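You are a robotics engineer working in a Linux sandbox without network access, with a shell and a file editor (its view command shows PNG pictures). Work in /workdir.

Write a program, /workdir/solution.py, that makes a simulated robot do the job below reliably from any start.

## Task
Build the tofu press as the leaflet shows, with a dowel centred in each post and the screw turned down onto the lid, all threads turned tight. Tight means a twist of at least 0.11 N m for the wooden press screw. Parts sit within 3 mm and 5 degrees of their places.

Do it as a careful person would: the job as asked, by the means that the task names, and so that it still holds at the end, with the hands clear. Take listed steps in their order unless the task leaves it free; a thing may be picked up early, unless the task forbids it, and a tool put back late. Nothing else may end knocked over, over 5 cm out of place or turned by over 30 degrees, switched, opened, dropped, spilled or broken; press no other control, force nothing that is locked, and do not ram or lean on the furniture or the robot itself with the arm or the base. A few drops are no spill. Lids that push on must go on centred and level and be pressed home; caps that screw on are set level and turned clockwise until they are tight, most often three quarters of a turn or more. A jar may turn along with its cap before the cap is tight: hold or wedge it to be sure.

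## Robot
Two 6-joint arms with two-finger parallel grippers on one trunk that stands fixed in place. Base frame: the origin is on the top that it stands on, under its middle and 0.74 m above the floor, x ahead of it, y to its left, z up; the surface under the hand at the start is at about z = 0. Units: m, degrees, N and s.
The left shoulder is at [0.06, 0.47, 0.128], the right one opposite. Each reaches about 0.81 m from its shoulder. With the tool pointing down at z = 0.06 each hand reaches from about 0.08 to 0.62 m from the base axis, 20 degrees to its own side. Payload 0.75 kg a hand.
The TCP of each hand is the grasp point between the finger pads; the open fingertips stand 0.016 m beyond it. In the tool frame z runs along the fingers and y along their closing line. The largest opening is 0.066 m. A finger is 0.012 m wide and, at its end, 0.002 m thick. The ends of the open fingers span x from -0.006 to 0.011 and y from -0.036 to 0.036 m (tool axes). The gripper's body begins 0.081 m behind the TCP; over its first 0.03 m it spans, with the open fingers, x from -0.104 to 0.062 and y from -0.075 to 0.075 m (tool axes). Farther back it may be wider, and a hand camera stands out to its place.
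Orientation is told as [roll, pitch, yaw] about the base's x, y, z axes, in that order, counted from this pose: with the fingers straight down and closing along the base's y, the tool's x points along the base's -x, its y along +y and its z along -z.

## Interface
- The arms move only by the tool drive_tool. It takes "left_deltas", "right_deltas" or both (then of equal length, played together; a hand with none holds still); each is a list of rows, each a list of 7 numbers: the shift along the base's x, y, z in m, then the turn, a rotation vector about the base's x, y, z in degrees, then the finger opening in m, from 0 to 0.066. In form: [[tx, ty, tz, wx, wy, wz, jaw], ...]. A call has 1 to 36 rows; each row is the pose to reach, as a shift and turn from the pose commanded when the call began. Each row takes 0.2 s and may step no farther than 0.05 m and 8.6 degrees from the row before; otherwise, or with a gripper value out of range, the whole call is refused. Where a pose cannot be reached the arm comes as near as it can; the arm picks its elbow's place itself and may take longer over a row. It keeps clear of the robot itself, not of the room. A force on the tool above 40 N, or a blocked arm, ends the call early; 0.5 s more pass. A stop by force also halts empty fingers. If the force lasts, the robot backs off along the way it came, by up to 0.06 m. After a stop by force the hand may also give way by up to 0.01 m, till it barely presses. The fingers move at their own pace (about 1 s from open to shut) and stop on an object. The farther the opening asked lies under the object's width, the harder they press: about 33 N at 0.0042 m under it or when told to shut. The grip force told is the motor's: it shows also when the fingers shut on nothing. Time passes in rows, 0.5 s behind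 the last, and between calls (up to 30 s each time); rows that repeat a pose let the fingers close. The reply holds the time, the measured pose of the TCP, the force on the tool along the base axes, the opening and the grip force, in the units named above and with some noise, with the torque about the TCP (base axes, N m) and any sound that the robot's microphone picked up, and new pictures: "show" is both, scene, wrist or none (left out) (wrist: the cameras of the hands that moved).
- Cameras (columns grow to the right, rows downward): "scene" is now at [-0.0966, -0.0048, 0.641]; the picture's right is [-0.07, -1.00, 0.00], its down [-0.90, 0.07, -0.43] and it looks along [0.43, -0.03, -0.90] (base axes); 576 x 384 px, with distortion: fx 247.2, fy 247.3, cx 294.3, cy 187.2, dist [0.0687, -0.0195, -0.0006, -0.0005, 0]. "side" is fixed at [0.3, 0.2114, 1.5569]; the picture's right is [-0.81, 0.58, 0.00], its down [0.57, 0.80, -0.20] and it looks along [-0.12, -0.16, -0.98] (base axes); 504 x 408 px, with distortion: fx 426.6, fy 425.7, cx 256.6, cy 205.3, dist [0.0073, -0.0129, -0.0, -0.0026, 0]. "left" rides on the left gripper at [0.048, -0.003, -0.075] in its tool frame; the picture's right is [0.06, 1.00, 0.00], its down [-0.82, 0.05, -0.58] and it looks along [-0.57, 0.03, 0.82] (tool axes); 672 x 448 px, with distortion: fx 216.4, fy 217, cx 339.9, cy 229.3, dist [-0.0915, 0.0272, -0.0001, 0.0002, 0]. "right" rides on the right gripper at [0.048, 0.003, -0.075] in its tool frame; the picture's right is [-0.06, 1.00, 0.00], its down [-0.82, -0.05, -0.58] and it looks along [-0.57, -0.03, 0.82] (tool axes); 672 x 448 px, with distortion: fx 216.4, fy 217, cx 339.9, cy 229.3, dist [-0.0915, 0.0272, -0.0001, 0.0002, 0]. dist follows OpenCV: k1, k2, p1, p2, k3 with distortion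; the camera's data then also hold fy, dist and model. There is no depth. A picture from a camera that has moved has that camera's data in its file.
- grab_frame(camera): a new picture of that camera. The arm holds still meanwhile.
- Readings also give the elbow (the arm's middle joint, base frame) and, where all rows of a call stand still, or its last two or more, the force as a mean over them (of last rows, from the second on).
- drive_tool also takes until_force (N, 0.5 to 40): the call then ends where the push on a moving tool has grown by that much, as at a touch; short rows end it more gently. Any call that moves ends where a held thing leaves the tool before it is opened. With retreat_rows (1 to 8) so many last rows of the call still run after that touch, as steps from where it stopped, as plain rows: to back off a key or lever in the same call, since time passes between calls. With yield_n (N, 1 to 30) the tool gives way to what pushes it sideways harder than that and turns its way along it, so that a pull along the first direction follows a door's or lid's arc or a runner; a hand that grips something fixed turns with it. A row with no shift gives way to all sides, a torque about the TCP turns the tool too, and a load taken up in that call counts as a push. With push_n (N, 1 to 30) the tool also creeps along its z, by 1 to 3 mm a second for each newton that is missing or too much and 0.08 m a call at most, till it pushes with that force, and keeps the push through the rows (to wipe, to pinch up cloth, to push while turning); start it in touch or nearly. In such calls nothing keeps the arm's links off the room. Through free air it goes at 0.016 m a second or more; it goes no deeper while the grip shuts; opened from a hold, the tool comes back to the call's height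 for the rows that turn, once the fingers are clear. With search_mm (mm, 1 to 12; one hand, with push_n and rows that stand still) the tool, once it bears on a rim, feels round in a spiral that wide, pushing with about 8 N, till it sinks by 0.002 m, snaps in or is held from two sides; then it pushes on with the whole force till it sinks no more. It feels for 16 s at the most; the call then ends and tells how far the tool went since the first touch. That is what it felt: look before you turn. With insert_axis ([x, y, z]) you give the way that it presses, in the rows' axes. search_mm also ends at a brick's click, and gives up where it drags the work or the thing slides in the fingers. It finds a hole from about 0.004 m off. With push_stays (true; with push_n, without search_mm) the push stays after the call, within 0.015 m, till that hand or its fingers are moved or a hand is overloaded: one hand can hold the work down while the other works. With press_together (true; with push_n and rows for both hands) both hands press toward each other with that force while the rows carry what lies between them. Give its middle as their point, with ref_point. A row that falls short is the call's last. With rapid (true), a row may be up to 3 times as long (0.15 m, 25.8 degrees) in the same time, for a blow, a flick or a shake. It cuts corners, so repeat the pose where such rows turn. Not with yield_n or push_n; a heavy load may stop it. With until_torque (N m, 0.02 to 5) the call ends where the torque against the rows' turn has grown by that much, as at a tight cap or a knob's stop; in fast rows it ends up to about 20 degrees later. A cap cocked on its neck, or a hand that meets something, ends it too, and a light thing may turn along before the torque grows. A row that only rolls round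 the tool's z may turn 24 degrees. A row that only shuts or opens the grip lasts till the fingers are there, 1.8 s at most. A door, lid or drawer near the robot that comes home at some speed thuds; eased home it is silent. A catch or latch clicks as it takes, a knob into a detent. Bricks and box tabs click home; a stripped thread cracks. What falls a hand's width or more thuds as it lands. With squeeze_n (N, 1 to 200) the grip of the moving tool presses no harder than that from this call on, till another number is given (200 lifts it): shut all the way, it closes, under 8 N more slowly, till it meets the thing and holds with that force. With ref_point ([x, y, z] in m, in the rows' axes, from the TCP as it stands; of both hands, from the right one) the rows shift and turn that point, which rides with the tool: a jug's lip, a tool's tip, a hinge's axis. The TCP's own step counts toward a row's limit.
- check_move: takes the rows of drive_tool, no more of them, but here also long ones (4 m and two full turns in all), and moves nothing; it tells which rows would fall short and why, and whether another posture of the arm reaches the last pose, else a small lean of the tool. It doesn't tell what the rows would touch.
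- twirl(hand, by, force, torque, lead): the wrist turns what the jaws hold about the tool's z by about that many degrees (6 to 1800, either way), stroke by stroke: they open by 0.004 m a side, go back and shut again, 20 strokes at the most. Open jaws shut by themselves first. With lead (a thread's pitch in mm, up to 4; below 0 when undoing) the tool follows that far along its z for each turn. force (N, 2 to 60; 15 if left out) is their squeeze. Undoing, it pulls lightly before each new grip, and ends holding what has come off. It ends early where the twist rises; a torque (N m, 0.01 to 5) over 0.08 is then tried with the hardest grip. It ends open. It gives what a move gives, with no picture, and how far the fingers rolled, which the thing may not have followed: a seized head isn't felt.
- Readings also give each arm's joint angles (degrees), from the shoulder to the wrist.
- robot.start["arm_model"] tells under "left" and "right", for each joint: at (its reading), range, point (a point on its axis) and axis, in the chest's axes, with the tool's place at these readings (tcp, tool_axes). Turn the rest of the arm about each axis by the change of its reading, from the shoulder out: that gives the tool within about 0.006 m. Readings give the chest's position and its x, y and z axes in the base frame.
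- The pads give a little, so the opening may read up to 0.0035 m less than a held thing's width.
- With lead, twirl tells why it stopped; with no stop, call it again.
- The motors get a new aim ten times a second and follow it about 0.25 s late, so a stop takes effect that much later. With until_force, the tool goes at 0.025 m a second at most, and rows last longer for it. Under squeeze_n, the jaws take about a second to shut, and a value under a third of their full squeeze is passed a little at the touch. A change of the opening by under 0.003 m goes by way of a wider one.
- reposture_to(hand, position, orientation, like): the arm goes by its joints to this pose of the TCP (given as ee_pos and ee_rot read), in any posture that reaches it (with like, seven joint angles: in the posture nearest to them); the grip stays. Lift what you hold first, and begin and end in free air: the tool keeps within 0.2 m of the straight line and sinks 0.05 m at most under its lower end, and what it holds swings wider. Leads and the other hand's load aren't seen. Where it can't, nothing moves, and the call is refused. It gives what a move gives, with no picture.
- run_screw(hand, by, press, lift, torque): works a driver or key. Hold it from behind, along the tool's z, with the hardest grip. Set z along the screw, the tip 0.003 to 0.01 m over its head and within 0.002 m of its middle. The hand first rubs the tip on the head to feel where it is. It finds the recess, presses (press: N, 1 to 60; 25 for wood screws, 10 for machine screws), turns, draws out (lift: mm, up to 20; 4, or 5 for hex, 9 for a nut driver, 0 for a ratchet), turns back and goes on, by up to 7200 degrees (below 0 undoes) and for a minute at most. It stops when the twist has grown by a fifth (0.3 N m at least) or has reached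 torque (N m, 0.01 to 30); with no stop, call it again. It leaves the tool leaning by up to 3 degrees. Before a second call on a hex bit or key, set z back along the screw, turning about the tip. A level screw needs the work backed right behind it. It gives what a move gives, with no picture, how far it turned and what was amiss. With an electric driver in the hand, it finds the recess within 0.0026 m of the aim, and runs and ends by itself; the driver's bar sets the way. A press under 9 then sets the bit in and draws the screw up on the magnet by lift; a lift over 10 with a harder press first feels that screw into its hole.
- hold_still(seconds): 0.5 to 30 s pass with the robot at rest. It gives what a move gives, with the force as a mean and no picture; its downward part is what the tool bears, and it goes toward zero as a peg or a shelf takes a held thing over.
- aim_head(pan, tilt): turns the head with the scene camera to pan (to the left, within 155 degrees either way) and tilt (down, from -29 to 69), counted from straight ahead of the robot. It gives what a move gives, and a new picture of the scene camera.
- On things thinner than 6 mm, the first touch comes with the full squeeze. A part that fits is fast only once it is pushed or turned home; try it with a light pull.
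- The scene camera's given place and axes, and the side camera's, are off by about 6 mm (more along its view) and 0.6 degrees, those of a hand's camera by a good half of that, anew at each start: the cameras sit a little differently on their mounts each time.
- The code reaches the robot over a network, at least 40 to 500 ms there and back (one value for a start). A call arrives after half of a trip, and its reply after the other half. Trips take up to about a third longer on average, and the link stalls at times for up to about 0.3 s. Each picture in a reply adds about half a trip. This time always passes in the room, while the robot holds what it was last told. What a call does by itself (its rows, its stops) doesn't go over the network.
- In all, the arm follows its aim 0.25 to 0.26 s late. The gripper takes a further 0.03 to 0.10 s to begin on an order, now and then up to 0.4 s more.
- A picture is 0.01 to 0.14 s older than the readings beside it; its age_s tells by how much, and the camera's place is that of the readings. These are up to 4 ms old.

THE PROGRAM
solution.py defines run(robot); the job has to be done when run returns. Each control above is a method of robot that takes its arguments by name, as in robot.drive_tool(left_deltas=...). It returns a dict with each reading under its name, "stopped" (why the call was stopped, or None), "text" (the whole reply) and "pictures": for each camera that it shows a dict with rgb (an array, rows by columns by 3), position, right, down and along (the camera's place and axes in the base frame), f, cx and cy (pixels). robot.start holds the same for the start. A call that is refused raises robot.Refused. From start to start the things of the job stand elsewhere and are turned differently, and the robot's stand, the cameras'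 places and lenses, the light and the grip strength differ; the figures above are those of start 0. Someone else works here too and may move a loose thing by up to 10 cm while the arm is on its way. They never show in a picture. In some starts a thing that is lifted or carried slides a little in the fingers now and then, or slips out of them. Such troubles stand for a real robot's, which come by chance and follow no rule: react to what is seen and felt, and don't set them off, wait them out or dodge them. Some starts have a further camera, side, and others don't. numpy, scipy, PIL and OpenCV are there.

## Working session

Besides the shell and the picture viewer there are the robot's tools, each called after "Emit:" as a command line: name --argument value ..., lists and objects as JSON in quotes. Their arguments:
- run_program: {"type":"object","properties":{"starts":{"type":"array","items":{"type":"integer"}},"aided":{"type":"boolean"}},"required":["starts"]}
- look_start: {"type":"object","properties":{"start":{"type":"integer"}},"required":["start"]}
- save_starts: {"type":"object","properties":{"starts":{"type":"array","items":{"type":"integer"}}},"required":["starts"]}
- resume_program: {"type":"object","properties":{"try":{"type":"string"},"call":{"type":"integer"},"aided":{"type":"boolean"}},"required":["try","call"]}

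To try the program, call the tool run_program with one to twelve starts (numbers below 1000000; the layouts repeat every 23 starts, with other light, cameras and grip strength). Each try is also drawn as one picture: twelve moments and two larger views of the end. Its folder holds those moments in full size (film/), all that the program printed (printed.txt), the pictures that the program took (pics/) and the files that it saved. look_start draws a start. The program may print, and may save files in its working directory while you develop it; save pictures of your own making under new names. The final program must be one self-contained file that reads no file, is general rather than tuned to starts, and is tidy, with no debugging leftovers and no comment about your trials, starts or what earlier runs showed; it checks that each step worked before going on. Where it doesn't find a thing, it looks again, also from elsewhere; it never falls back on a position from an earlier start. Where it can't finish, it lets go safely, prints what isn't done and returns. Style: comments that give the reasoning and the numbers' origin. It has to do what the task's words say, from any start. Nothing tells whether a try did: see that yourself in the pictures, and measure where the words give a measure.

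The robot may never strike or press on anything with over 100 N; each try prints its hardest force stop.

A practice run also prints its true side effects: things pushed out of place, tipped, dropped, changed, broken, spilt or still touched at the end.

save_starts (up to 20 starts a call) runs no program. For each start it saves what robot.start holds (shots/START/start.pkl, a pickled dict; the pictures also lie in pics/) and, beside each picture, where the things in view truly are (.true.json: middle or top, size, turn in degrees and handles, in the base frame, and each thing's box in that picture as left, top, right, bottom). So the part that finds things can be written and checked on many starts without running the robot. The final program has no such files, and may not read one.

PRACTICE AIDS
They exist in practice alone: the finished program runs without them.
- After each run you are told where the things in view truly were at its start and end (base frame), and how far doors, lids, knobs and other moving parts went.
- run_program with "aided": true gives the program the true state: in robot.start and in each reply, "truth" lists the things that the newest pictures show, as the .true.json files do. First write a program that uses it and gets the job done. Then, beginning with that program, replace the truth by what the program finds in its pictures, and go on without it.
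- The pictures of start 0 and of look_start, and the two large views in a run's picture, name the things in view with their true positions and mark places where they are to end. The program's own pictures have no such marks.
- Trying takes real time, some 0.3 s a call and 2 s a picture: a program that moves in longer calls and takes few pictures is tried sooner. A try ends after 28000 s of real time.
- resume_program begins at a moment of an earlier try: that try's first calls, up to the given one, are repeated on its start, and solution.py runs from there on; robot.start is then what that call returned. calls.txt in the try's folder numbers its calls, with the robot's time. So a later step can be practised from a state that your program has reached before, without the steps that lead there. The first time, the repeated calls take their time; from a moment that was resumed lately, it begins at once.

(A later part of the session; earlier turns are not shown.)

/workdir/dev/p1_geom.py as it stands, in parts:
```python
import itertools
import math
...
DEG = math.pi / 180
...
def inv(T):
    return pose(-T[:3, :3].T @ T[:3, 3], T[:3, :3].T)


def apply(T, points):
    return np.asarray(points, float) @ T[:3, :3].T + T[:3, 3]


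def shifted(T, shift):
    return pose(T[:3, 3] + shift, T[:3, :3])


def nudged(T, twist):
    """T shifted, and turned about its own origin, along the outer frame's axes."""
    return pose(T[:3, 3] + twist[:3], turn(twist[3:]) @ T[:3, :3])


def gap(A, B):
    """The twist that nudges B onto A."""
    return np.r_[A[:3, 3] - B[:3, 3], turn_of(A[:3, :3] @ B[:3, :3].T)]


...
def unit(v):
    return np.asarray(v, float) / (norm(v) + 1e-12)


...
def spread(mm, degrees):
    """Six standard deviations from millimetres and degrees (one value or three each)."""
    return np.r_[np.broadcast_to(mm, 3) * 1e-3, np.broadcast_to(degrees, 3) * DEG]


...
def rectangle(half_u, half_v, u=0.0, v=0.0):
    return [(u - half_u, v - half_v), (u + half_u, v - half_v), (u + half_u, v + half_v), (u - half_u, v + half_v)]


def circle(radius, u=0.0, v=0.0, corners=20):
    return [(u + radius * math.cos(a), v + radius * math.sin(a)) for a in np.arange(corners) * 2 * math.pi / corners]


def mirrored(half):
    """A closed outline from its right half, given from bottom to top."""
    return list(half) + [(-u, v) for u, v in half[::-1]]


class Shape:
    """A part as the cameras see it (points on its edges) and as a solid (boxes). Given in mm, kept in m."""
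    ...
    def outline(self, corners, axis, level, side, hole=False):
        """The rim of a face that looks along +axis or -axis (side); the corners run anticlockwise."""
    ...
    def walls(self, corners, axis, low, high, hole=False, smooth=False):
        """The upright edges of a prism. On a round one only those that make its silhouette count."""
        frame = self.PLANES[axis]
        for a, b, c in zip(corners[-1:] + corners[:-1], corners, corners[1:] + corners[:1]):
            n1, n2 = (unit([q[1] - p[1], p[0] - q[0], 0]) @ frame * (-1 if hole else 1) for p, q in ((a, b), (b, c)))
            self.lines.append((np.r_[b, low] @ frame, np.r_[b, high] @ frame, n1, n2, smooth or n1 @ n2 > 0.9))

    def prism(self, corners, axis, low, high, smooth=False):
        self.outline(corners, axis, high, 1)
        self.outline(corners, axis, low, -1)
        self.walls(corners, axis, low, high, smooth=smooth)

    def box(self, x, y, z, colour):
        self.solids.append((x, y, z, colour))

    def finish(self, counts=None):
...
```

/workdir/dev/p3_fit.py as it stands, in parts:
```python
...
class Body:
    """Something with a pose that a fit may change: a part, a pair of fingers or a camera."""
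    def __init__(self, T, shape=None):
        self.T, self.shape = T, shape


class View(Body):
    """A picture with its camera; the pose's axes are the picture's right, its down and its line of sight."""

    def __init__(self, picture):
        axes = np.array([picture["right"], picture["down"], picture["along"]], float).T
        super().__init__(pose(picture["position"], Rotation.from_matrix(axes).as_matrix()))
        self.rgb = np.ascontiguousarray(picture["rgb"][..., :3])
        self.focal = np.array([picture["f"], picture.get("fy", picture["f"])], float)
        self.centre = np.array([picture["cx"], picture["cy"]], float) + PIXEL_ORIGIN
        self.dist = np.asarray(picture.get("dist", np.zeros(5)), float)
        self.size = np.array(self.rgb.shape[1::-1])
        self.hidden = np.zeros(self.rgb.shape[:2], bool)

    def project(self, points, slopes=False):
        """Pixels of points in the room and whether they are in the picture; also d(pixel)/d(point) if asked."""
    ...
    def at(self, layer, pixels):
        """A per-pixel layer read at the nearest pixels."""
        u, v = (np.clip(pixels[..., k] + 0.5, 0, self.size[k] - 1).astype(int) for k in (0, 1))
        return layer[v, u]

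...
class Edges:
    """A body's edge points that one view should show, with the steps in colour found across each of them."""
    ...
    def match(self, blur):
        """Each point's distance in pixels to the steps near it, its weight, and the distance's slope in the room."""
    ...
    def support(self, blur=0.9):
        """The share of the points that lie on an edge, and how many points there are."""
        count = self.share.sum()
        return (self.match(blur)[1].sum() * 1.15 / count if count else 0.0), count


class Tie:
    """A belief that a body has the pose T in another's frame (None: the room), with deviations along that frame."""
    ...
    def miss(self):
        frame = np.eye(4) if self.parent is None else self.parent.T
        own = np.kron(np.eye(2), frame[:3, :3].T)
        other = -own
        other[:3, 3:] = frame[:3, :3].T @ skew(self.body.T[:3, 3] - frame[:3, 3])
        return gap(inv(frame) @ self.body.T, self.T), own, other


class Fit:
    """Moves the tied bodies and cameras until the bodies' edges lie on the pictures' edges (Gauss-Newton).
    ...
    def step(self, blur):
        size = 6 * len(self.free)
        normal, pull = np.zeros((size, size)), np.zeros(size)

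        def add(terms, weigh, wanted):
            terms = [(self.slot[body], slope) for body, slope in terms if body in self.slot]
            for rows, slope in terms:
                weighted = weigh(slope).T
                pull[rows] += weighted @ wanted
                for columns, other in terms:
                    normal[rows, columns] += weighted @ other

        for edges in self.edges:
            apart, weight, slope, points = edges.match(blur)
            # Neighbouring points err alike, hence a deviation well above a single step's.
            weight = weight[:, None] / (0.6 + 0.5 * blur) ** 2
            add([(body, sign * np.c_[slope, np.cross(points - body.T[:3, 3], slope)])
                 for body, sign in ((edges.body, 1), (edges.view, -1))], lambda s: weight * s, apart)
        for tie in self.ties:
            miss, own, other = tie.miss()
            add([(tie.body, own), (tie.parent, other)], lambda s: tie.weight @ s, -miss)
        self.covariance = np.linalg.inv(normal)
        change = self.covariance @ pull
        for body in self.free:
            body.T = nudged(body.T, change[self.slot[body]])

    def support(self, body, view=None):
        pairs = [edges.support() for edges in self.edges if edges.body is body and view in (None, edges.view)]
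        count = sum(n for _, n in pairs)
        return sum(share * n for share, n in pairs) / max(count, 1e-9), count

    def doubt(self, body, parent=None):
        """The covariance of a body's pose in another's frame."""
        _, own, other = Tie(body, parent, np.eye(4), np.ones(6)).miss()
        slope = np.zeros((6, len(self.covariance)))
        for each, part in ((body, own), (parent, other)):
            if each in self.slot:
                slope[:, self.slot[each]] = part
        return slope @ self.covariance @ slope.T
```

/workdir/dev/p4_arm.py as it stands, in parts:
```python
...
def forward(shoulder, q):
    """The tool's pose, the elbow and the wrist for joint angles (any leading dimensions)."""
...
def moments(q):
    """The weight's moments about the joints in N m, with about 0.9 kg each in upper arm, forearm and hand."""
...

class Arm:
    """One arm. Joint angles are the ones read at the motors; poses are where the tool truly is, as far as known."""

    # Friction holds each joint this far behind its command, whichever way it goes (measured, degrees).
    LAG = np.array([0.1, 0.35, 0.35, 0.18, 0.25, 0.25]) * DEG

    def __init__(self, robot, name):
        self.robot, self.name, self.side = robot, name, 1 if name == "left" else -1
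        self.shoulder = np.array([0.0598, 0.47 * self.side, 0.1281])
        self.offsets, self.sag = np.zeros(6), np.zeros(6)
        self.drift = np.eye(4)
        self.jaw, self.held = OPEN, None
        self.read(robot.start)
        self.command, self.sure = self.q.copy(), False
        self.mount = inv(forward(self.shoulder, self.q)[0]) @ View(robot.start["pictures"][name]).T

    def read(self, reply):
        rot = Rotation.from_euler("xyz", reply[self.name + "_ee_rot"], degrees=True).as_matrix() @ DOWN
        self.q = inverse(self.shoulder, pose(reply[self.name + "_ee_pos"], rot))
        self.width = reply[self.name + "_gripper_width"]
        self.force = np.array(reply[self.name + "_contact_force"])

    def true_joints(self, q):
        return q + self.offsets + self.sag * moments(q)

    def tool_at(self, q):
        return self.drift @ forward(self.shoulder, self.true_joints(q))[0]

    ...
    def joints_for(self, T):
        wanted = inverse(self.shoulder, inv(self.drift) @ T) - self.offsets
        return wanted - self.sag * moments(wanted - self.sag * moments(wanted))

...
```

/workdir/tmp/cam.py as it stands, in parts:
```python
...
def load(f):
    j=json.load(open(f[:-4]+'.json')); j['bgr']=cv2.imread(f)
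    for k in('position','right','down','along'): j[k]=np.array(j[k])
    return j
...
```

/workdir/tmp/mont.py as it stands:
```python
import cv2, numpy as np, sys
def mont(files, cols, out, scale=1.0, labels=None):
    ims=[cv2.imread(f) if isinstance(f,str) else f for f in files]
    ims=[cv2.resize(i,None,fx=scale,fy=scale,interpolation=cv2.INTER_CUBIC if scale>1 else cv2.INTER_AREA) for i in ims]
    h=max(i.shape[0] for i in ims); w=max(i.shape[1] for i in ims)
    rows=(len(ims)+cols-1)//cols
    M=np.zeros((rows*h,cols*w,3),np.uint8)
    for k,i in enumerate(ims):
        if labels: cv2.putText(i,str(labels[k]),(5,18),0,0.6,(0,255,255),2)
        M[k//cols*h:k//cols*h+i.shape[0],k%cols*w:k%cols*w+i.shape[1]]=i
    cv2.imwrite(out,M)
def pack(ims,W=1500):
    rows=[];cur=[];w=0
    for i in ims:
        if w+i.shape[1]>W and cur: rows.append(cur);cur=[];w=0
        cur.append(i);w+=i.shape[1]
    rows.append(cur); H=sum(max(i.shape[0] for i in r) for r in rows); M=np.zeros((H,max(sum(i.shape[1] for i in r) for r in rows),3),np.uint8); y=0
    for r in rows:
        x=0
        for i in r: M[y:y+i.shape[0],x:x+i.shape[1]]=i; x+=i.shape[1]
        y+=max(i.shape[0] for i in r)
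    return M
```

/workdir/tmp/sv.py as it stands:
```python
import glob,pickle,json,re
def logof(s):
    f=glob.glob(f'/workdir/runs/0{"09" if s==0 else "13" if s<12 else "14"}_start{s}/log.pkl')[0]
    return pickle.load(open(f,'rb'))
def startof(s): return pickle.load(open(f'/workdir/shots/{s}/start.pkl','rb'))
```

View /workdir/tmp/a.png

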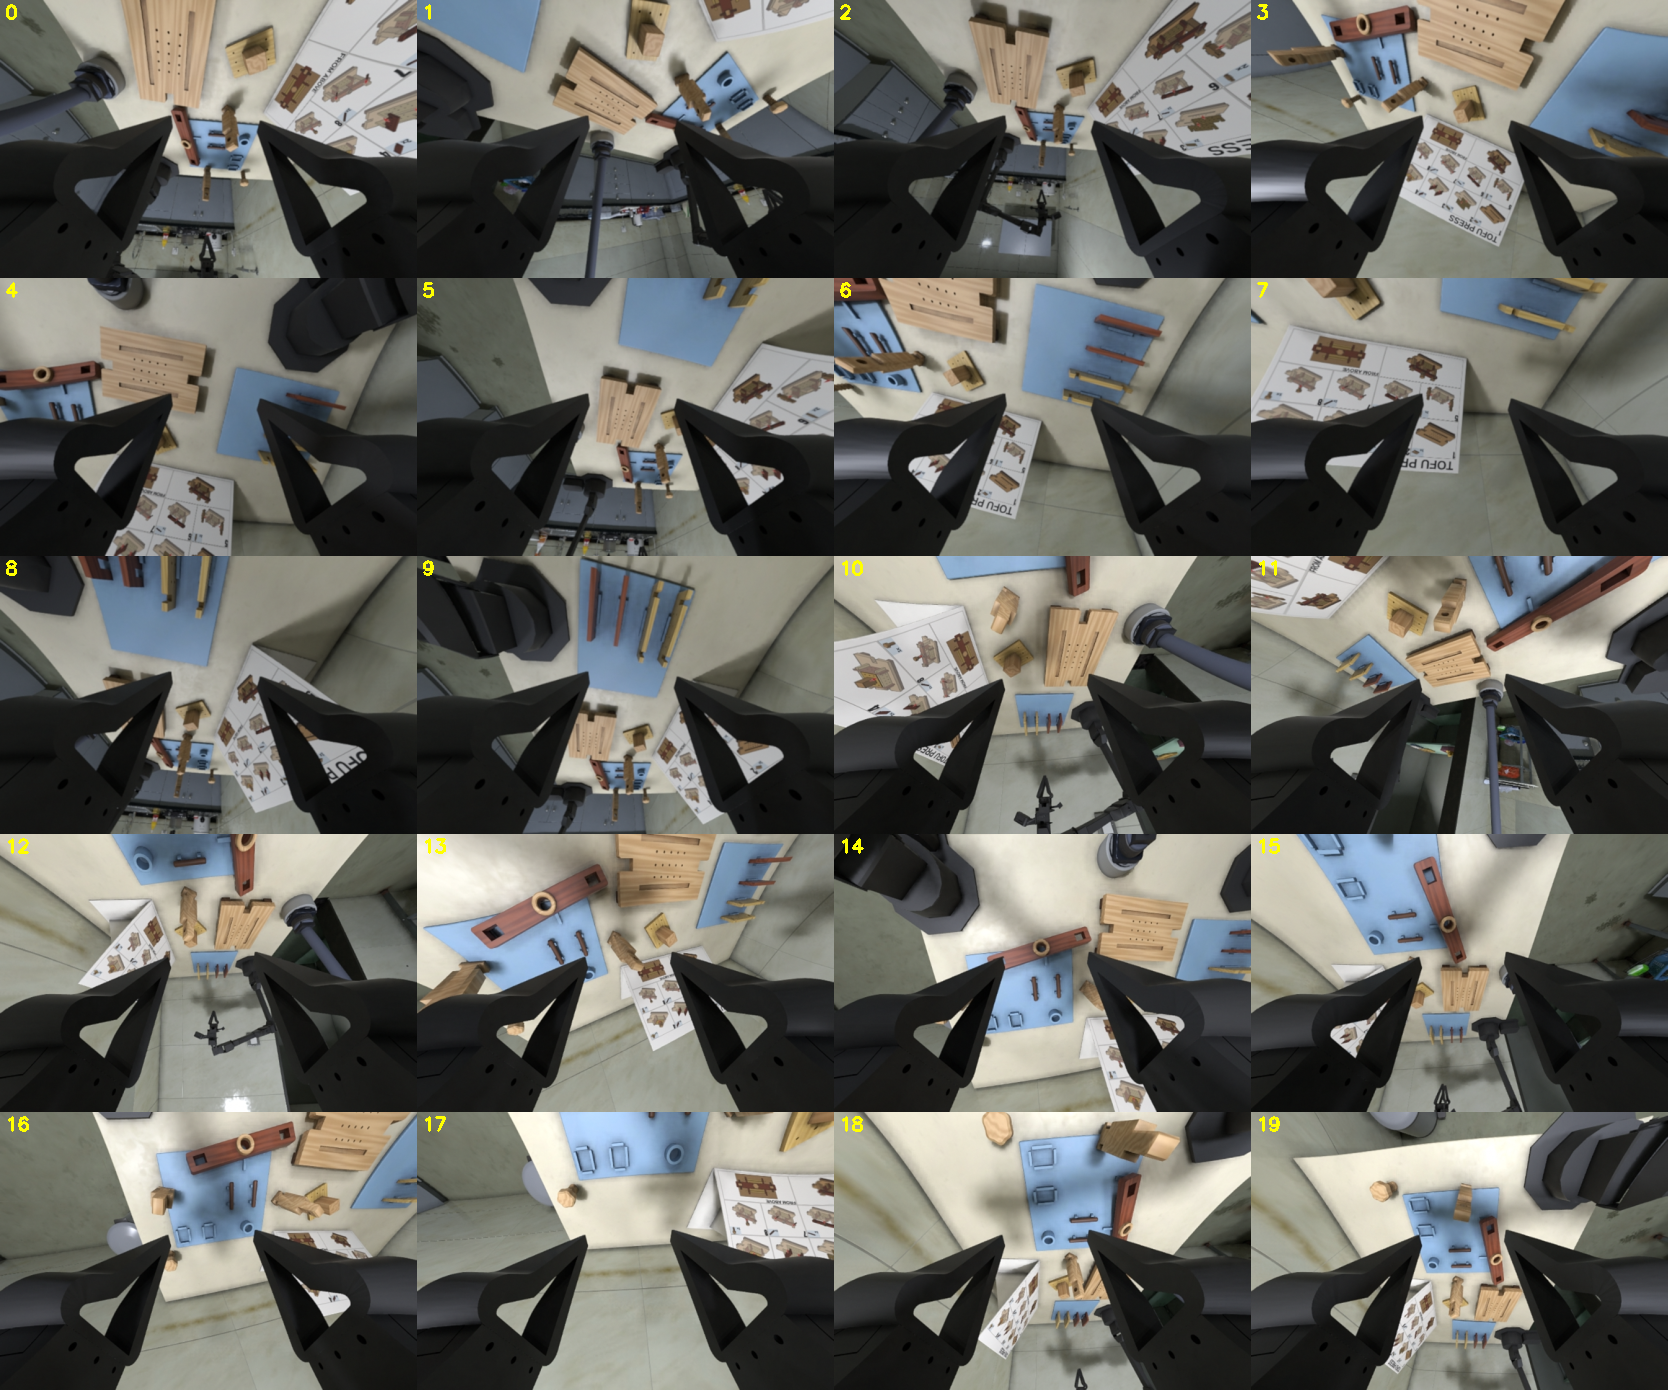

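```bash
cd /workdir; cat > dev/p2_parts.py <<'E'


# ---------------------------------------------------------------- the parts
# Sizes in mm, measured in close pictures of the parts. Each origin is the middle of the part's bounding box,
# and z is up when the part sits in the finished press.

PALE, YELLOW, RED, BROWN, BLUE = range(5)


def base_shape():
    s = Shape()
    end = [(130, -85), (130, -15), (126.5, -11.5), (98.6, -11.5), (98.6, 11.5), (126.5, 11.5), (130, 15), (130, 85)]
    s.prism(end + [(-u, -v) for u, v in end], "z", 2.2, 20)
    s.box((-98.6, 98.6), (-14, 14), (2.2, 20), PALE)
    for k in (-1, 1):
        s.outline(rectangle(80.75, 5.7, 0, k * 45.05), "z", 20, 1, hole=True)
        runner = rectangle(127, 12, 0, k * 68)
        s.outline(runner, "z", -20, -1)
        s.walls(runner, "z", -20, 2.2)
        s.box((-127, 127), (k * 56, k * 80), (-20, 2.2), BROWN)
        s.box((-130, 130), (k * 13, k * 85), (2.2, 20), PALE)
    for u, v in itertools.product(range(-40, 41, 20), (-24, 0, 24)):
        s.outline(circle(2.2, u, v, 8), "z", 20, 1, hole=True)
    return s.finish()


def long_shape():
    s = Shape()
    s.prism(mirrored([(78, -30), (80, -28), (80, 30), (65.7, 30), (65.7, 2.2), (54.3, 2.2), (54.3, 30)]), "y", -5, 5)
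    s.box((-80, 80), (-5, 5), (-29.5, 2.2), YELLOW)
    s.box((-54.3, 54.3), (-5, 5), (1, 30), YELLOW)
    for k in (-1, 1):
        s.box((k * 65.7, k * 80), (-5, 5), (1, 30), YELLOW)
        for u, v in itertools.product((-36, -12, 12, 36), (-12, 8)):
            s.outline(circle(1.8, u, v, 8), "y", k * 5, k, hole=True)
    return s.finish()


def short_shape():
    s = Shape()
    s.prism(mirrored([(37.3, -27.5), (39.3, -24), (39.3, 0.4), (50.7, 0.4), (50.7, -24), (52.7, -27.5), (65, -27.5),
                      (65, 27.5)]), "y", -5, 5)
    s.box((-65, 65), (-5, 5), (0.4, 27.5), RED)
    s.box((-39.3, 39.3), (-5, 5), (-27, 1.4), RED)
    for k in (-1, 1):
        s.box((k * 50.7, k * 65), (-5, 5), (-27, 1.4), RED)
        for u, v in itertools.product((-22, 0, 22), (-14.5, 5.5)):
            s.outline(circle(1.8, u, v, 8), "y", k * 5, k, hole=True)
    return s.finish()


def lid_shape():
    s = Shape()
    s.prism(mirrored([(51.5, -38.5), (53.5, -36.5), (53.5, 36.5), (51.5, 38.5)]), "z", -37.5, -25.5)
    s.prism(rectangle(19.7, 17.3), "z", -25.5, 37.5)
    s.box((-52.5, 52.5), (-37.5, 37.5), (-37.5, -25.5), YELLOW)
    s.box((-19.7, 19.7), (-17.3, 17.3), (-25.5, 37.5), PALE)
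    for u, v in itertools.product((-38, 38), (-22, 0, 22)):
        s.outline(circle(1.8, u, v, 8), "z", -25.5, 1, hole=True)
    return s.finish()


def post_shape():
    s = Shape()
    s.prism(mirrored([(20, -82), (20, -69), (11, -66.5), (11, -48.2), (20, -48.2), (20, 32), (10, 32), (10, 78.5),
                      (8, 82)]), "x", -13, 13)
    for k in (-1, 1):
        s.outline(circle(6.5, 0, 59.5, 16), "y", k * 10, k, hole=True)
    for half, low, high in ((20, -82, -69), (11, -70, -47), (20, -48.2, 32), (10, 31, 81)):
        s.box((-13, 13), (-half, half), (low, high), PALE)
    return s.finish()


def beam_shape():
    s = Shape()
    s.prism(mirrored([(136.3, -22), (140, -18.3), (140, 18.3), (136.3, 22)]), "z", -15, 7)
    for k in (-1, 1):
        s.outline(rectangle(13.8, 10.75, k * 112.2), "z", 7, 1, hole=True)
    s.prism(circle(21.8, corners=32), "z", 7, 15, smooth=True)
    s.outline(circle(12.3, corners=24), "z", 12.3, 1, hole=True)
    s.outline(circle(15, corners=24), "z", 15, 1, hole=True)
    s.box((-138, 138), (-22, 22), (-15, 7), RED)
    s.box((-15, 15), (-15, 15), (7, 11), PALE)
    return s.finish()


def dowel_shape():
    s = Shape()
    s.walls(circle(6), "y", -35.5, 35.5, smooth=True)
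    for k in (-1, 1):
        s.outline(circle(4.7, corners=12), "y", k * 37, k)
    s.box((-4.2, 4.2), (-36, 36), (-4.2, 4.2), BROWN)
    return s.finish()


def screw_shape():
    s = Shape()
    angles = np.arange(36) * 10 * DEG
    radii = 20.7 + 1.3 * np.cos(6 * angles)
    s.prism(list(zip(radii * np.cos(angles), radii * np.sin(angles))), "z", 17, 36, smooth=True)
    s.outline(circle(11.6), "z", -39, -1)
    s.walls(circle(11.6), "z", -39, 17, smooth=True)
    s.box((-14, 14), (-14, 14), (17, 39), PALE)
    s.box((-7.5, 7.5), (-7.5, 7.5), (-39, 17), PALE)
    return s.finish()


# Corners of one finger in the tool's frame, y counted from the pad outwards, triangulated from the hand's pictures.
FINGER = dict(tip=(8.48, 0.3, 15.54), back=(-1.53, 0.05, 14.67), root=(-25.06, 6.61, -50.88), strut=(6.82, 3.91, -24.91),
              knee=(10.54, 6.06, -44.21), heel=(18.31, 6.98, -52.25), foot=(14.9, 7.48, -56.32),
              sole=(-4.88, 7.23, -56.45), flank=(16.55, 20.27, -25.95))
FINGER_EDGES = ("tip", "back"), ("back", "root"), ("strut", "knee"), ("knee", "heel"), ("foot", "sole"), ("tip", "flank")
# Further points whose hull, with the corners, covers all of a finger and its carriage in the picture.
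FINGER_BULK = [(23, 32, -37), (23, 75, -42), (-5, 75, -65), (-30, 8, -62), (20, 6, -62)]


def fingers_shape(opening):
    s = Shape()
    s.SPACING = 1.2
    for k in (-1, 1):
        face = unit([0.5, -0.3 * k, -0.8])
        for edge in FINGER_EDGES:
            a, b = ((np.array(FINGER[name]) + [0, 500 * opening, 0]) * [1, k, 1] for name in edge)
            s.lines.append((a, b, face, -face, False))
    s.box((0, 1), (0, 1), (0, 1), BROWN)
    return s.finish()
E
cat > tmp/lib.py <<'E'
import sys,pickle,glob,json,time,os
sys.path.insert(0,'/workdir/tmp')
from mont import *
from sv import *
for f in os.environ.get('PARTS','p1_geom p2_parts p3_fit p4_arm p5_see p6_find p7_plan p8_job').split():
    if os.path.exists(f'/workdir/dev/{f}.py'): exec(compile(open(f'/workdir/dev/{f}.py').read(),f,'exec'))
np.set_printoptions(precision=2,suppress=True,linewidth=200)
class Fake:
    def __init__(s,start): s.start=start
def draw(v,bodies,scale=2,crop=None,others=(),gain=None,mask=False):
    im=v.rgb[...,::-1]; im=cv2.convertScaleAbs(im,alpha=gain or 230/np.percentile(im,99))
    if mask: im[v.hidden,2]=np.minimum(im[v.hidden,2].astype(int)+70,255)
    im=cv2.resize(im,None,fx=scale,fy=scale,interpolation=cv2.INTER_CUBIC); allp=[]
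    for b in bodies:
        e=Edges(v,b,list(bodies)+list(others),2)
        if not len(e.index): continue
        w=e.match(0.9)[1]/e.share; allp.append(e.pixels)
        for p,k in zip(e.pixels,w): cv2.circle(im,tuple(int(x) for x in ((p+0.5)*scale-0.5)*16),14,(0,255,0) if k>0.4 else (255,0,255),-1,cv2.LINE_AA,4)
    if crop and allp:
        P=np.vstack(allp); lo=np.maximum(P.min(0)-crop,0)*scale; hi=(P.max(0)+crop)*scale
        im=im[int(lo[1]):int(hi[1]),int(lo[0]):int(hi[0])]
    return im
def truthof(s):
    out=[]
    for f in glob.glob(f'/workdir/shots/{s}/pics/*.true.json'):
        for t in json.load(open(f))['things']:
            if not any(t['name']==o['name'] and t['centre']==o['centre'] for o in out): out.append(t)
    return out
E
sed -i 's/np.array(\[picture\["cx"\], picture\["cy"\]\], float) + PIXEL_ORIGIN/np.array([picture["cx"], picture["cy"]], float)/' dev/p3_fit.py
ls runs/008_start0/pics | head -30; grep -n "finger" tmp/v*.py tmp/u9.py tmp/u10.py | head -20; cat tmp/u10.py | head -50
```

```text
000_left.json
000_left.png
000_right.json
000_right.png
000_scene.json
000_scene.png
000_side.json
000_side.png
005_right.json
005_right.png
007_right.json
007_right.png
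010_right.json
010_right.png
012_right.json
012_right.png
014_right.json
014_right.png
021_right.json
021_right.png
024_right.json
024_right.png
026_right.json
026_right.png
031_left.json
031_left.png
033_left.json
033_left.png
036_left.json
036_left.png
tmp/u9.py:23:cnt=finger_shape(P,66).finish().counts; keys=[(n,i) for n in P for i in range(3)]
tmp/u9.py:25:    v,w=g['V'][0]; b=Body(np.eye(4),finger_shape(P,w).finish(cnt)); best=None; M=NM[g['h']]
tmp/u9.py:31:    sh0=finger_shape(P,66).finish(cnt); D=[]
tmp/u9.py:33:        Q={k:x.copy() for k,x in P.items()}; Q[n][i]+=.01; D.append((finger_shape(Q,66).finish(cnt).points-sh0.points)/.01)
tmp/u9.py:38:            v.T=g['T']; b=Body(np.eye(4),finger_shape(P,w).finish(cnt)); e=Edges(v,b,[b],reach); r,wt,s,X_=e.match(max(.8,reach*.35)); sup.append(e.support()[0]); wt=wt*(0.3 if len(g['V'])==1 else 3)
exec(open('/workdir/tmp/dv.py').read())
ims=[]
for st in range(40):
    j=json.load(open(f'shots/{st}/pics/000_scene.json')); print(st,np.round(j['position'],2),round(j['f']),end='; ')
for st in (1,2,3,4,5,7):
    m=cv2.imread(f'shots/{st}/pics/000_scene.png'); ims.append((255*(m/255.)**0.6).astype(np.uint8))
mont(ims,3,'tmp/a.png',1.1)
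```

```bash
cd /workdir; python3 - <<'E'
import json
print({tuple(round(json.load(open(f'shots/{s}/pics/000_{h}.json'))[k],2) for k in('f','fy','cx','cy')) for s in range(40) for h in('left','right')})
import re
s=open('dev/p3_fit.py').read()
s=s.replace('''        self.T, self.shape = T, shape

''','''        self.T, self.shape = T, shape

    def nudge(self, change):
        self.T = nudged(self.T, change)

''',1)
s=s.replace('''        return gap(inv(frame) @ self.body.T, self.T), own, other
''','''        return gap(inv(frame) @ self.body.T, self.T), [(self.body, own), (self.parent, other)]
''')
s=s.replace('''            miss, own, other = tie.miss()
            add([(tie.body, own), (tie.parent, other)], lambda s: tie.weight @ s, -miss)
''','''            miss, terms = tie.miss()
            add(terms, lambda s: tie.weight @ s, -miss)
''')
s=s.replace('''            body.T = nudged(body.T, change[self.slot[body]])
''','''            body.nudge(change[self.slot[body]])
''')
s=s.replace('''        _, own, other = Tie(body, parent, np.eye(4), np.ones(6)).miss()
        slope = np.zeros((6, len(self.covariance)))
        for each, part in ((body, own), (parent, other)):
''','''        slope = np.zeros((6, len(self.covariance)))
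        for each, part in Tie(body, parent, np.eye(4), np.ones(6)).miss()[1]:
''')
open('dev/p3_fit.py','w').write(s)
s=open('dev/p4_arm.py').read()
s=s.replace('''        self.offsets, self.sag = np.zeros(6), np.zeros(6)
''','''        self.offsets, self.sag = Numbers(np.zeros(6), OFFSET_SPREAD), Numbers(USUAL_SAG, SAG_SPREAD)
''')
s=s.replace("return q + self.offsets + self.sag * moments(q)","return q + self.offsets.values + self.sag.values * moments(q)")
s=s.replace('''- self.offsets
        return wanted - self.sag * moments(wanted - self.sag * moments(wanted))''','''- self.offsets.values
        return wanted - self.sag.values * moments(wanted - self.sag.values * moments(wanted))''')
s=s.replace('''class Arm:''','''OFFSET_SPREAD = np.array([1.5, 2, 2, 2, 2, 2]) * DEG
USUAL_SAG = np.array([0, 0, 0, 0, 0, 0]) * DEG
SAG_SPREAD = np.array([0.001, 0.2, 0.4, 1, 1, 0.001]) * DEG


class Numbers:
    """Six numbers that a fit may change, together with what is believed of them beforehand."""

    def __init__(self, usual, deviations):
        self.body, self.usual, self.values, self.weight = self, usual, usual.copy(), np.diag(1 / deviations ** 2)

    def nudge(self, change):
        self.values = self.values + change

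    def miss(self):
        return self.values - self.usual, [(self, np.eye(6))]


class Arm:''')
open('dev/p4_arm.py','w').write(s)
E
cat > dev/p5_see.py <<'E'


# ---------------------------------------------------------------- the hands' cameras

class HandView(View):
    """A picture from a hand, with the joint angles and the opening at which it was taken."""

    def __init__(self, arm, picture):
        super().__init__(picture)
        # Fits of the base from all sides show the lens to differ from its data sheet by this many pixels.
        self.centre += (-0.4, -2.0)
        self.focal -= (1.7, 1.2)
        self.arm, self.q, self.width = arm, arm.q.copy(), arm.width
        self.place()

    def place(self):
        self.T = self.arm.tool_at(self.q) @ self.arm.mount
        mask = np.zeros(self.hidden.shape, np.uint8)
        for k in (-1, 1):
            corners = (np.array(list(FINGER.values()) + FINGER_BULK) * 1e-3 + [0, self.width / 2, 0]) * [1, k, 1]
            a, b = np.triu_indices(len(corners), 1)
            points = (corners[a] + np.linspace(0, 1, 12)[:, None, None] * (corners[b] - corners[a])).reshape(-1, 3)
            pixels = self.project(apply(self.T @ inv(self.arm.mount), points))[0]
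            cv2.fillConvexPoly(mask, cv2.convexHull(np.clip(pixels, -3000, 3000).astype(np.int32)), 1)
        self.hidden = cv2.dilate(mask, np.ones((7, 7))) > 0


class Link:
    """Ties a hand's camera to where its arm's model puts it. What the model leaves out is about 1 mm and 0.2 degrees."""

    def __init__(self, view, slack=1.0):
        self.body, self.weight = view, np.diag(1 / (slack * spread(1.2, 0.22)) ** 2)

    def miss(self):
        view, arm = self.body, self.body.arm
        joints = arm.true_joints(view.q) + np.vstack([np.zeros(6), 1e-5 * np.eye(6)])
        poses = arm.drift @ forward(arm.shoulder, joints)[0] @ arm.mount
        slope = np.array([gap(T, poses[0]) for T in poses[1:]]).T / 1e-5
        return gap(view.T, poses[0]), [(view, np.eye(6)), (arm.offsets, -slope), (arm.sag, -slope * moments(view.q))]


def find_mount(arm, views):
    """Where the camera sits on its hand, from the fingers' edges in its pictures. Returns how well they fit."""
    bare = []
    for view in views:
        bare.append(copy.copy(view))
        bare[-1].T, bare[-1].hidden = np.eye(4), np.zeros_like(view.hidden)
    shape, told, best = fingers_shape(views[0].width), inv(arm.mount), (0, None)
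    # The mount is told to within about 3 mm, which is some 10 px at the fingers, so the fit starts from all sides.
    for shift in np.vstack([np.zeros(3), 0.004 * np.eye(3), -0.004 * np.eye(3)]):
        fingers = Body(shifted(told, shift), shape)
        fit = Fit(bare, [fingers], [Tie(fingers, None, told, spread(3, 0.3))], reaches=(24, 12, 6, 3, 2))
        best = max(best, (fit.support(fingers)[0], fingers.T), key=lambda pair: pair[0])
        if best[0] > 0.9:
            break
    if best[0] > 0.6:
        arm.mount = inv(best[1])
    return best[0]


def chroma(rgb):
    """Two numbers for the hue that don't depend on the brightness: log(red / green) and log(green / blue)."""
    logs = np.log(cv2.GaussianBlur(rgb.astype(np.float32), (0, 0), 0.8) + 4)
    return logs[..., :2] - logs[..., 1:], logs.max(2)


def table_colour(views):
    """The bare table's hue: blue boards lie to one side of it and wood to the other, so it is the median."""
    spots = np.mgrid[0.1:0.46:0.01, -0.5:0.5:0.01, 0:1].reshape(3, -1).T
    hues = []
    for view in views:
        pixels, seen = view.project(spots)
        hue, light = (view.at(layer, pixels) for layer in chroma(view.rgb))
        seen &= ~view.at(view.hidden, pixels)
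        hues.append(hue[seen & (light > np.percentile(light[seen], 90) - 0.7)] if seen.any() else hue[:0])
    return np.median(np.vstack(hues), axis=0)
E
sed -i 's/^import itertools/import copy\nimport itertools/' dev/p1_geom.py
cat > tmp/w3.py <<'E'
exec(open('/workdir/tmp/lib.py').read())
def load(s):
    L=logof(s); rob=Fake(startof(s)); arms={n:Arm(rob,n) for n in('left','right')}; V=[]
    for l in L:
        if l['h'] in arms:
            a=arms[l['h']]; a.q=l['q']; a.width=l['w']
            if not any(v.arm is a for v in V): a.mount=inv(forward(a.shoulder,a.q)[0])@View(l['pic']).T
            V.append(HandView(a,l['pic']))
    return arms,V
if __name__=='__main__':
  ims=[]
  for s in range(23):
    arms,V=load(s); o=[]
    for a in arms.values():
        t=time.time(); m=a.mount; vs=[v for v in V if v.arm is a]; r=find_mount(a,vs[1::3]); o+=[a.name,round(r,2),gap(a.mount,m)/spread(1,1),round(time.time()-t,1),table_colour(vs)]
        for v in vs: v.place()
        if s in(3,14): ims.append(draw(vs[3],[],1.2,mask=True,gain=1.6))
    print(s,*o)
  mont(ims,2,'tmp/a.png')
E
python3 tmp/w3.py
```

```text
{(216.4, 217.0, 339.9, 229.3)}
0 left 0.96 [ 0.74 -0.79 -0.61  0.25  0.13  0.17] 0.1 [0.11 0.13] right 0.98 [-1.76  2.25  3.11  0.41 -0.23 -0.34] 0.1 [0.02 0.1 ]
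1 left 0.96 [ 0.42 -2.09 -4.05  0.44  0.33 -0.09] 0.1 [0.06 0.11] right 0.98 [ 1.95 -0.14 -2.14 -0.    0.01  0.23] 0.1 [0.03 0.15]
2 left 0.98 [-2.36 -2.48  5.83 -0.05  0.03 -0.24] 0.4 [-0.03  0.03] right 0.98 [-3.02 -0.16 -3.68 -0.32 -0.2   0.22] 0.1 [-0.    0.06]
3 left 0.87 [-2.81  1.2   7.01  0.44 -0.02 -0.05] 0.6 [0.03 0.06] right 0.98 [ 2.29  1.07 -3.84 -0.27  0.27  0.07] 0.1 [0.06 0.09]
4 left 0.96 [ 1.22 -1.23  1.82  0.11  0.37 -0.14] 0.1 [0.03 0.09] right 0.96 [ 4.17 -1.97 -5.02 -0.18 -0.09  0.14] 0.1 [0.11 0.14]
5 left 0.98 [-3.58 -0.64  2.03  0.13 -0.13  0.05] 0.1 [0.04 0.08] right 0.98 [ 1.37  1.87 -1.5   0.06  0.05  0.31] 0.1 [-0.03  0.03]
6 left 0.95 [-2.55 -3.53  3.68 -0.37 -0.04  0.09] 0.1 [-0.07  0.04] right 0.93 [-3.27 -1.94  3.62  0.05 -0.26  0.  ] 0.1 [0.03 0.11]
7 left 0.97 [ 1.88 -1.03 -4.29 -0.18 -0.17  0.19] 0.2 [0.05 0.08] right 0.97 [ 3.91  1.49  1.84  0.16  0.01 -0.1 ] 0.1 [0.08 0.13]
8 left 0.98 [-4.77  0.54  4.39 -0.38  0.06  0.18] 0.2 [0.03 0.08] right 0.96 [-2.38  2.24  0.78 -0.13 -0.19  0.07] 0.1 [0.04 0.09]
9 left 0.97 [ 0.46 -0.03 -2.21  0.07  0.26 -0.14] 0.1 [0.05 0.11] right 0.98 [ 2.97 -0.13  0.09 -0.11  0.15  0.04] 0.1 [0.08 0.12]
10 left 0.96 [-0.21  3.36 -1.43  0.19 -0.09  0.03] 0.1 [0.04 0.1 ] right 0.97 [ 5.42 -3.23 -5.25 -0.2  -0.03  0.05] 0.1 [0.04 0.12]
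11 left 0.97 [-1.11 -1.45  0.2   0.03 -0.27 -0.21] 0.1 [0.07 0.12] right 0.97 [-0.58  3.43 -1.59  0.24  0.09 -0.37] 0.1 [-0.01  0.1 ]
12 left 0.95 [ 3.24  0.34  0.73 -0.15  0.09 -0.09] 0.1 [0.02 0.12] right 0.97 [ 0.18  1.86 -2.21 -0.4   0.44 -0.02] 0.1 [0.04 0.13]
13 left 0.97 [-1.26  2.66  0.   -0.25  0.55 -0.21] 0.1 [0.15 0.19] right 0.98 [ 0.93 -3.   -0.8  -0.3   0.28  0.26] 0.1 [0.07 0.15]
14 left 0.95 [ 1.97 -3.15  0.7   0.39  0.29  0.31] 0.1 [0.01 0.07] right 0.98 [ 4.45 -0.88 -1.91 -0.04  0.12  0.07] 0.1 [0.02 0.09]
15 left 0.97 [ 1.05  2.86  2.51 -0.    0.43  0.01] 0.1 [0.01 0.04] right 0.94 [-3.74  0.05  5.47 -0.3  -0.2   0.04] 0.2 [0.04 0.07]
16 left 0.97 [-0.62  4.91  5.24  0.28 -0.18 -0.46] 0.2 [0.1  0.13] right 0.91 [ 3.78  1.48 -4.65 -0.35 -0.51  0.13] 0.1 [0.06 0.1 ]
17 left 0.74 [ 4.31 -1.08 -9.46 -0.07 -0.97 -0.43] 0.6 [-0.01  0.05] right 0.98 [ 0.57 -2.73 -2.97 -0.01 -0.04  0.1 ] 0.1 [0.09 0.1 ]
18 left 0.97 [ 1.99  1.31  5.71 -0.21  0.19  0.04] 0.2 [0.04 0.09] right 0.98 [ 3.04 -3.2  -1.47  0.32 -0.11 -0.05] 0.1 [0.05 0.11]
19 left 0.96 [-1.29  0.84  4.13 -0.12 -0.12 -0.18] 0.2 [0.05 0.06] right 0.98 [ 0.86  0.88  0.06 -0.16 -0.07 -0.05] 0.1 [0.05 0.08]
20 left 0.97 [ 0.55 -4.83  0.26 -0.57 -0.14  0.02] 0.1 [0.04 0.08] right 0.98 [ 3.65  1.61  0.67 -0.04 -0.24  0.24] 0.1 [0.06 0.1 ]
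21 left 0.97 [-1.83 -0.8  -2.81  0.03 -0.14 -0.31] 0.1 [0.07 0.17] right 0.96 [-5.08 -0.21  3.48  0.08  0.21  0.  ] 0.2 [0.12 0.19]
22 left 0.96 [ 6.83 -2.44 -5.23 -0.26  0.17  0.34] 0.1 [0.02 0.1 ] right 0.98 [-3.34  3.31  2.36 -0.08  0.6   0.15] 0.1 [-0.02  0.1 ]
```

View /workdir/tmp/a.png

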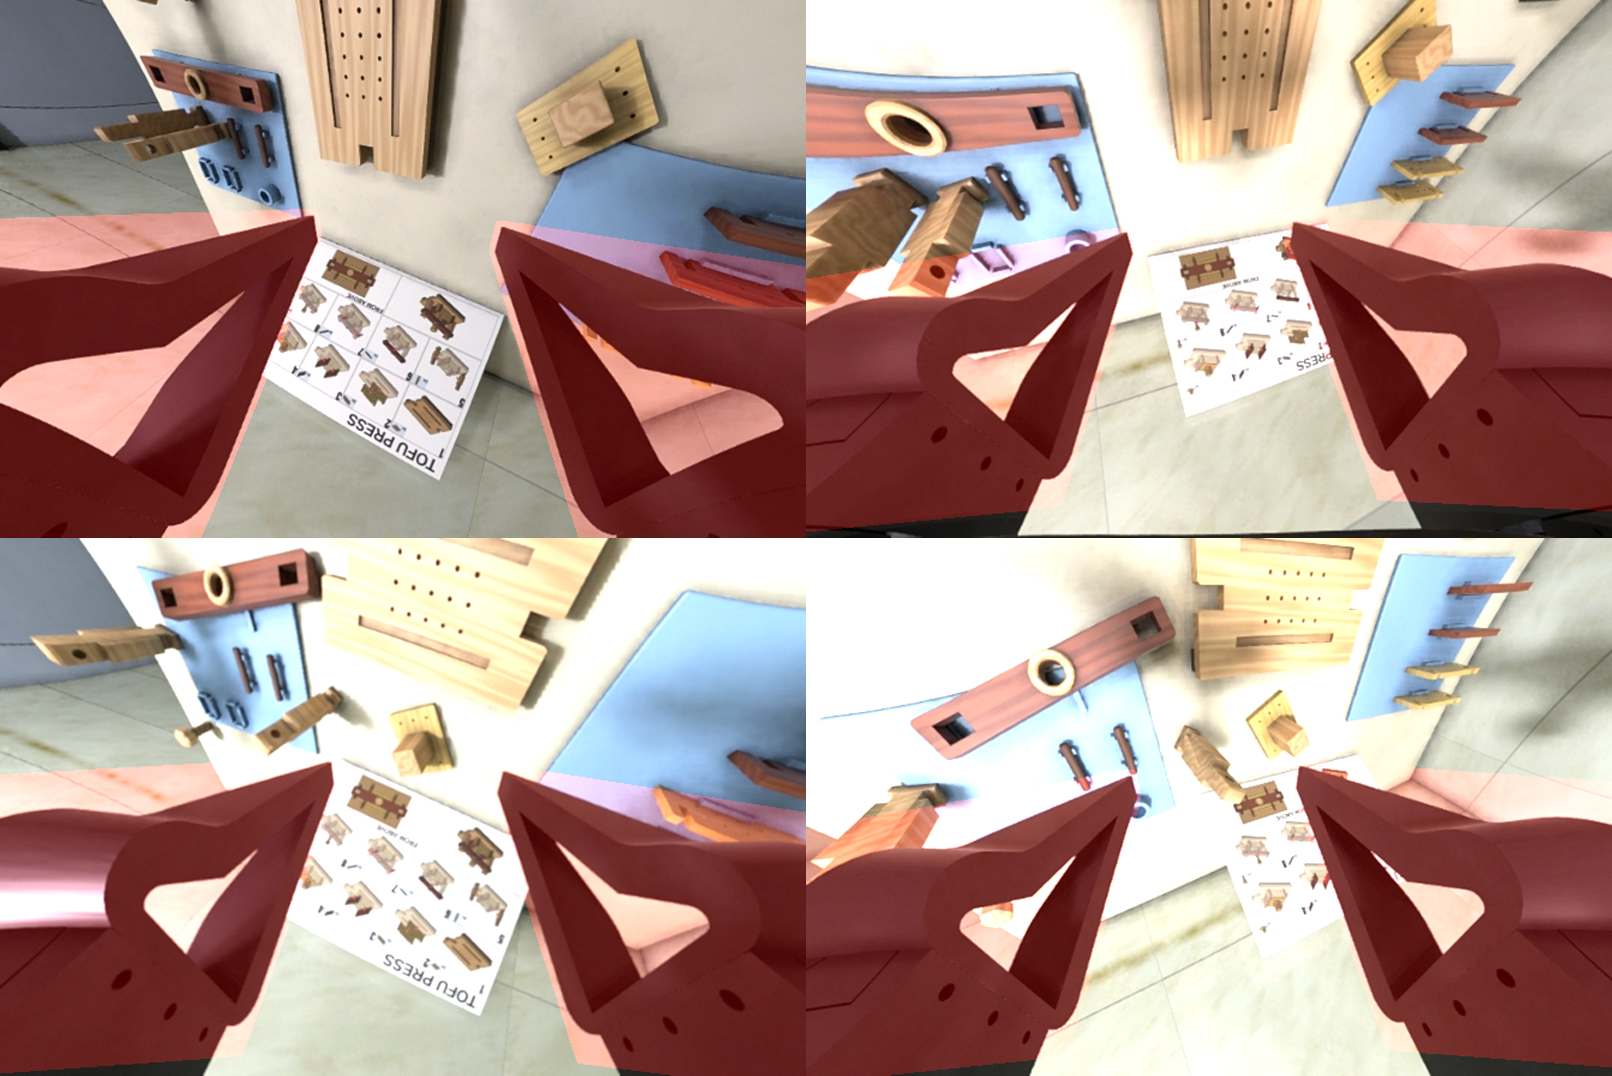

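```bash
cd /workdir; python3 - <<'E'
s=open('dev/p2_parts.py').read()
s=s.replace('''# Further points whose hull, with the corners, covers all of a finger and its carriage in the picture.
FINGER_BULK = [(23, 32, -37), (23, 75, -42), (-5, 75, -65), (-30, 8, -62), (20, 6, -62)]''','''# Two hulls that cover a finger and its carriage in the picture.
FINGER_HULLS = (list(FINGER.values()) + [(20, 27, -37), (-30, 8, -62)],
                [(20, 27, -37), (22, 50, -40), (20, 80, -47), (-5, 75, -65), (-30, 8, -62), (20, 6, -66)])''')
open('dev/p2_parts.py','w').write(s)
s=open('dev/p5_see.py').read()
s=s.replace('''        for k in (-1, 1):
            corners = (np.array(list(FINGER.values()) + FINGER_BULK) * 1e-3''','''        for k, hull in itertools.product((-1, 1), FINGER_HULLS):
            corners = (np.array(hull) * 1e-3''')
s=s.replace('''np.vstack([np.zeros(3), 0.004 * np.eye(3), -0.004 * np.eye(3)]):''','''sorted(itertools.product((0, -0.004, 0.004), repeat=3), key=norm):''')
s=s.replace("if best[0] > 0.9:","if best[0] > 0.94:")
s=s.replace("        self.hidden = cv2.dilate(mask","        mask[-8:] = 1\n        self.hidden = cv2.dilate(mask")
open('dev/p5_see.py','w').write(s)
E
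cat > tmp/w4.py <<'E'
__name__='x'; exec(open('/workdir/tmp/w3.py').read())
ims=[]
for s,h in ((3,'left'),(17,'left'),(16,'right'),(6,'right')):
    arms,V=load(s); a=arms[h]; m=a.mount; vs=[v for v in V if v.arm is a]; r=find_mount(a,vs[1::3]); print(s,r,gap(a.mount,m)/spread(1,1))
    v=vs[1]; v.place(); im=draw(v,[],1.2,mask=True,gain=2.5); v.hidden[:]=False
    ims.append(im[200:]); ims.append(draw(v,[Body(v.T@inv(a.mount),fingers_shape(v.width))],1.2,gain=2.5)[200:])
mont(ims,2,'tmp/a.png')
E
python3 tmp/w4.py
```

```text
3 0.9731437572035252 [-3.1   1.16  7.25  0.4   0.2  -0.07]
17 0.9745363453515373 [  3.48  -0.11 -10.96   0.46  -0.13  -0.21]
16 0.9829989783037658 [ 3.8   1.45 -4.68 -0.35 -0.5   0.11]
6 0.9779538895975955 [-3.38 -1.7   3.68  0.23 -0.18  0.08]
```

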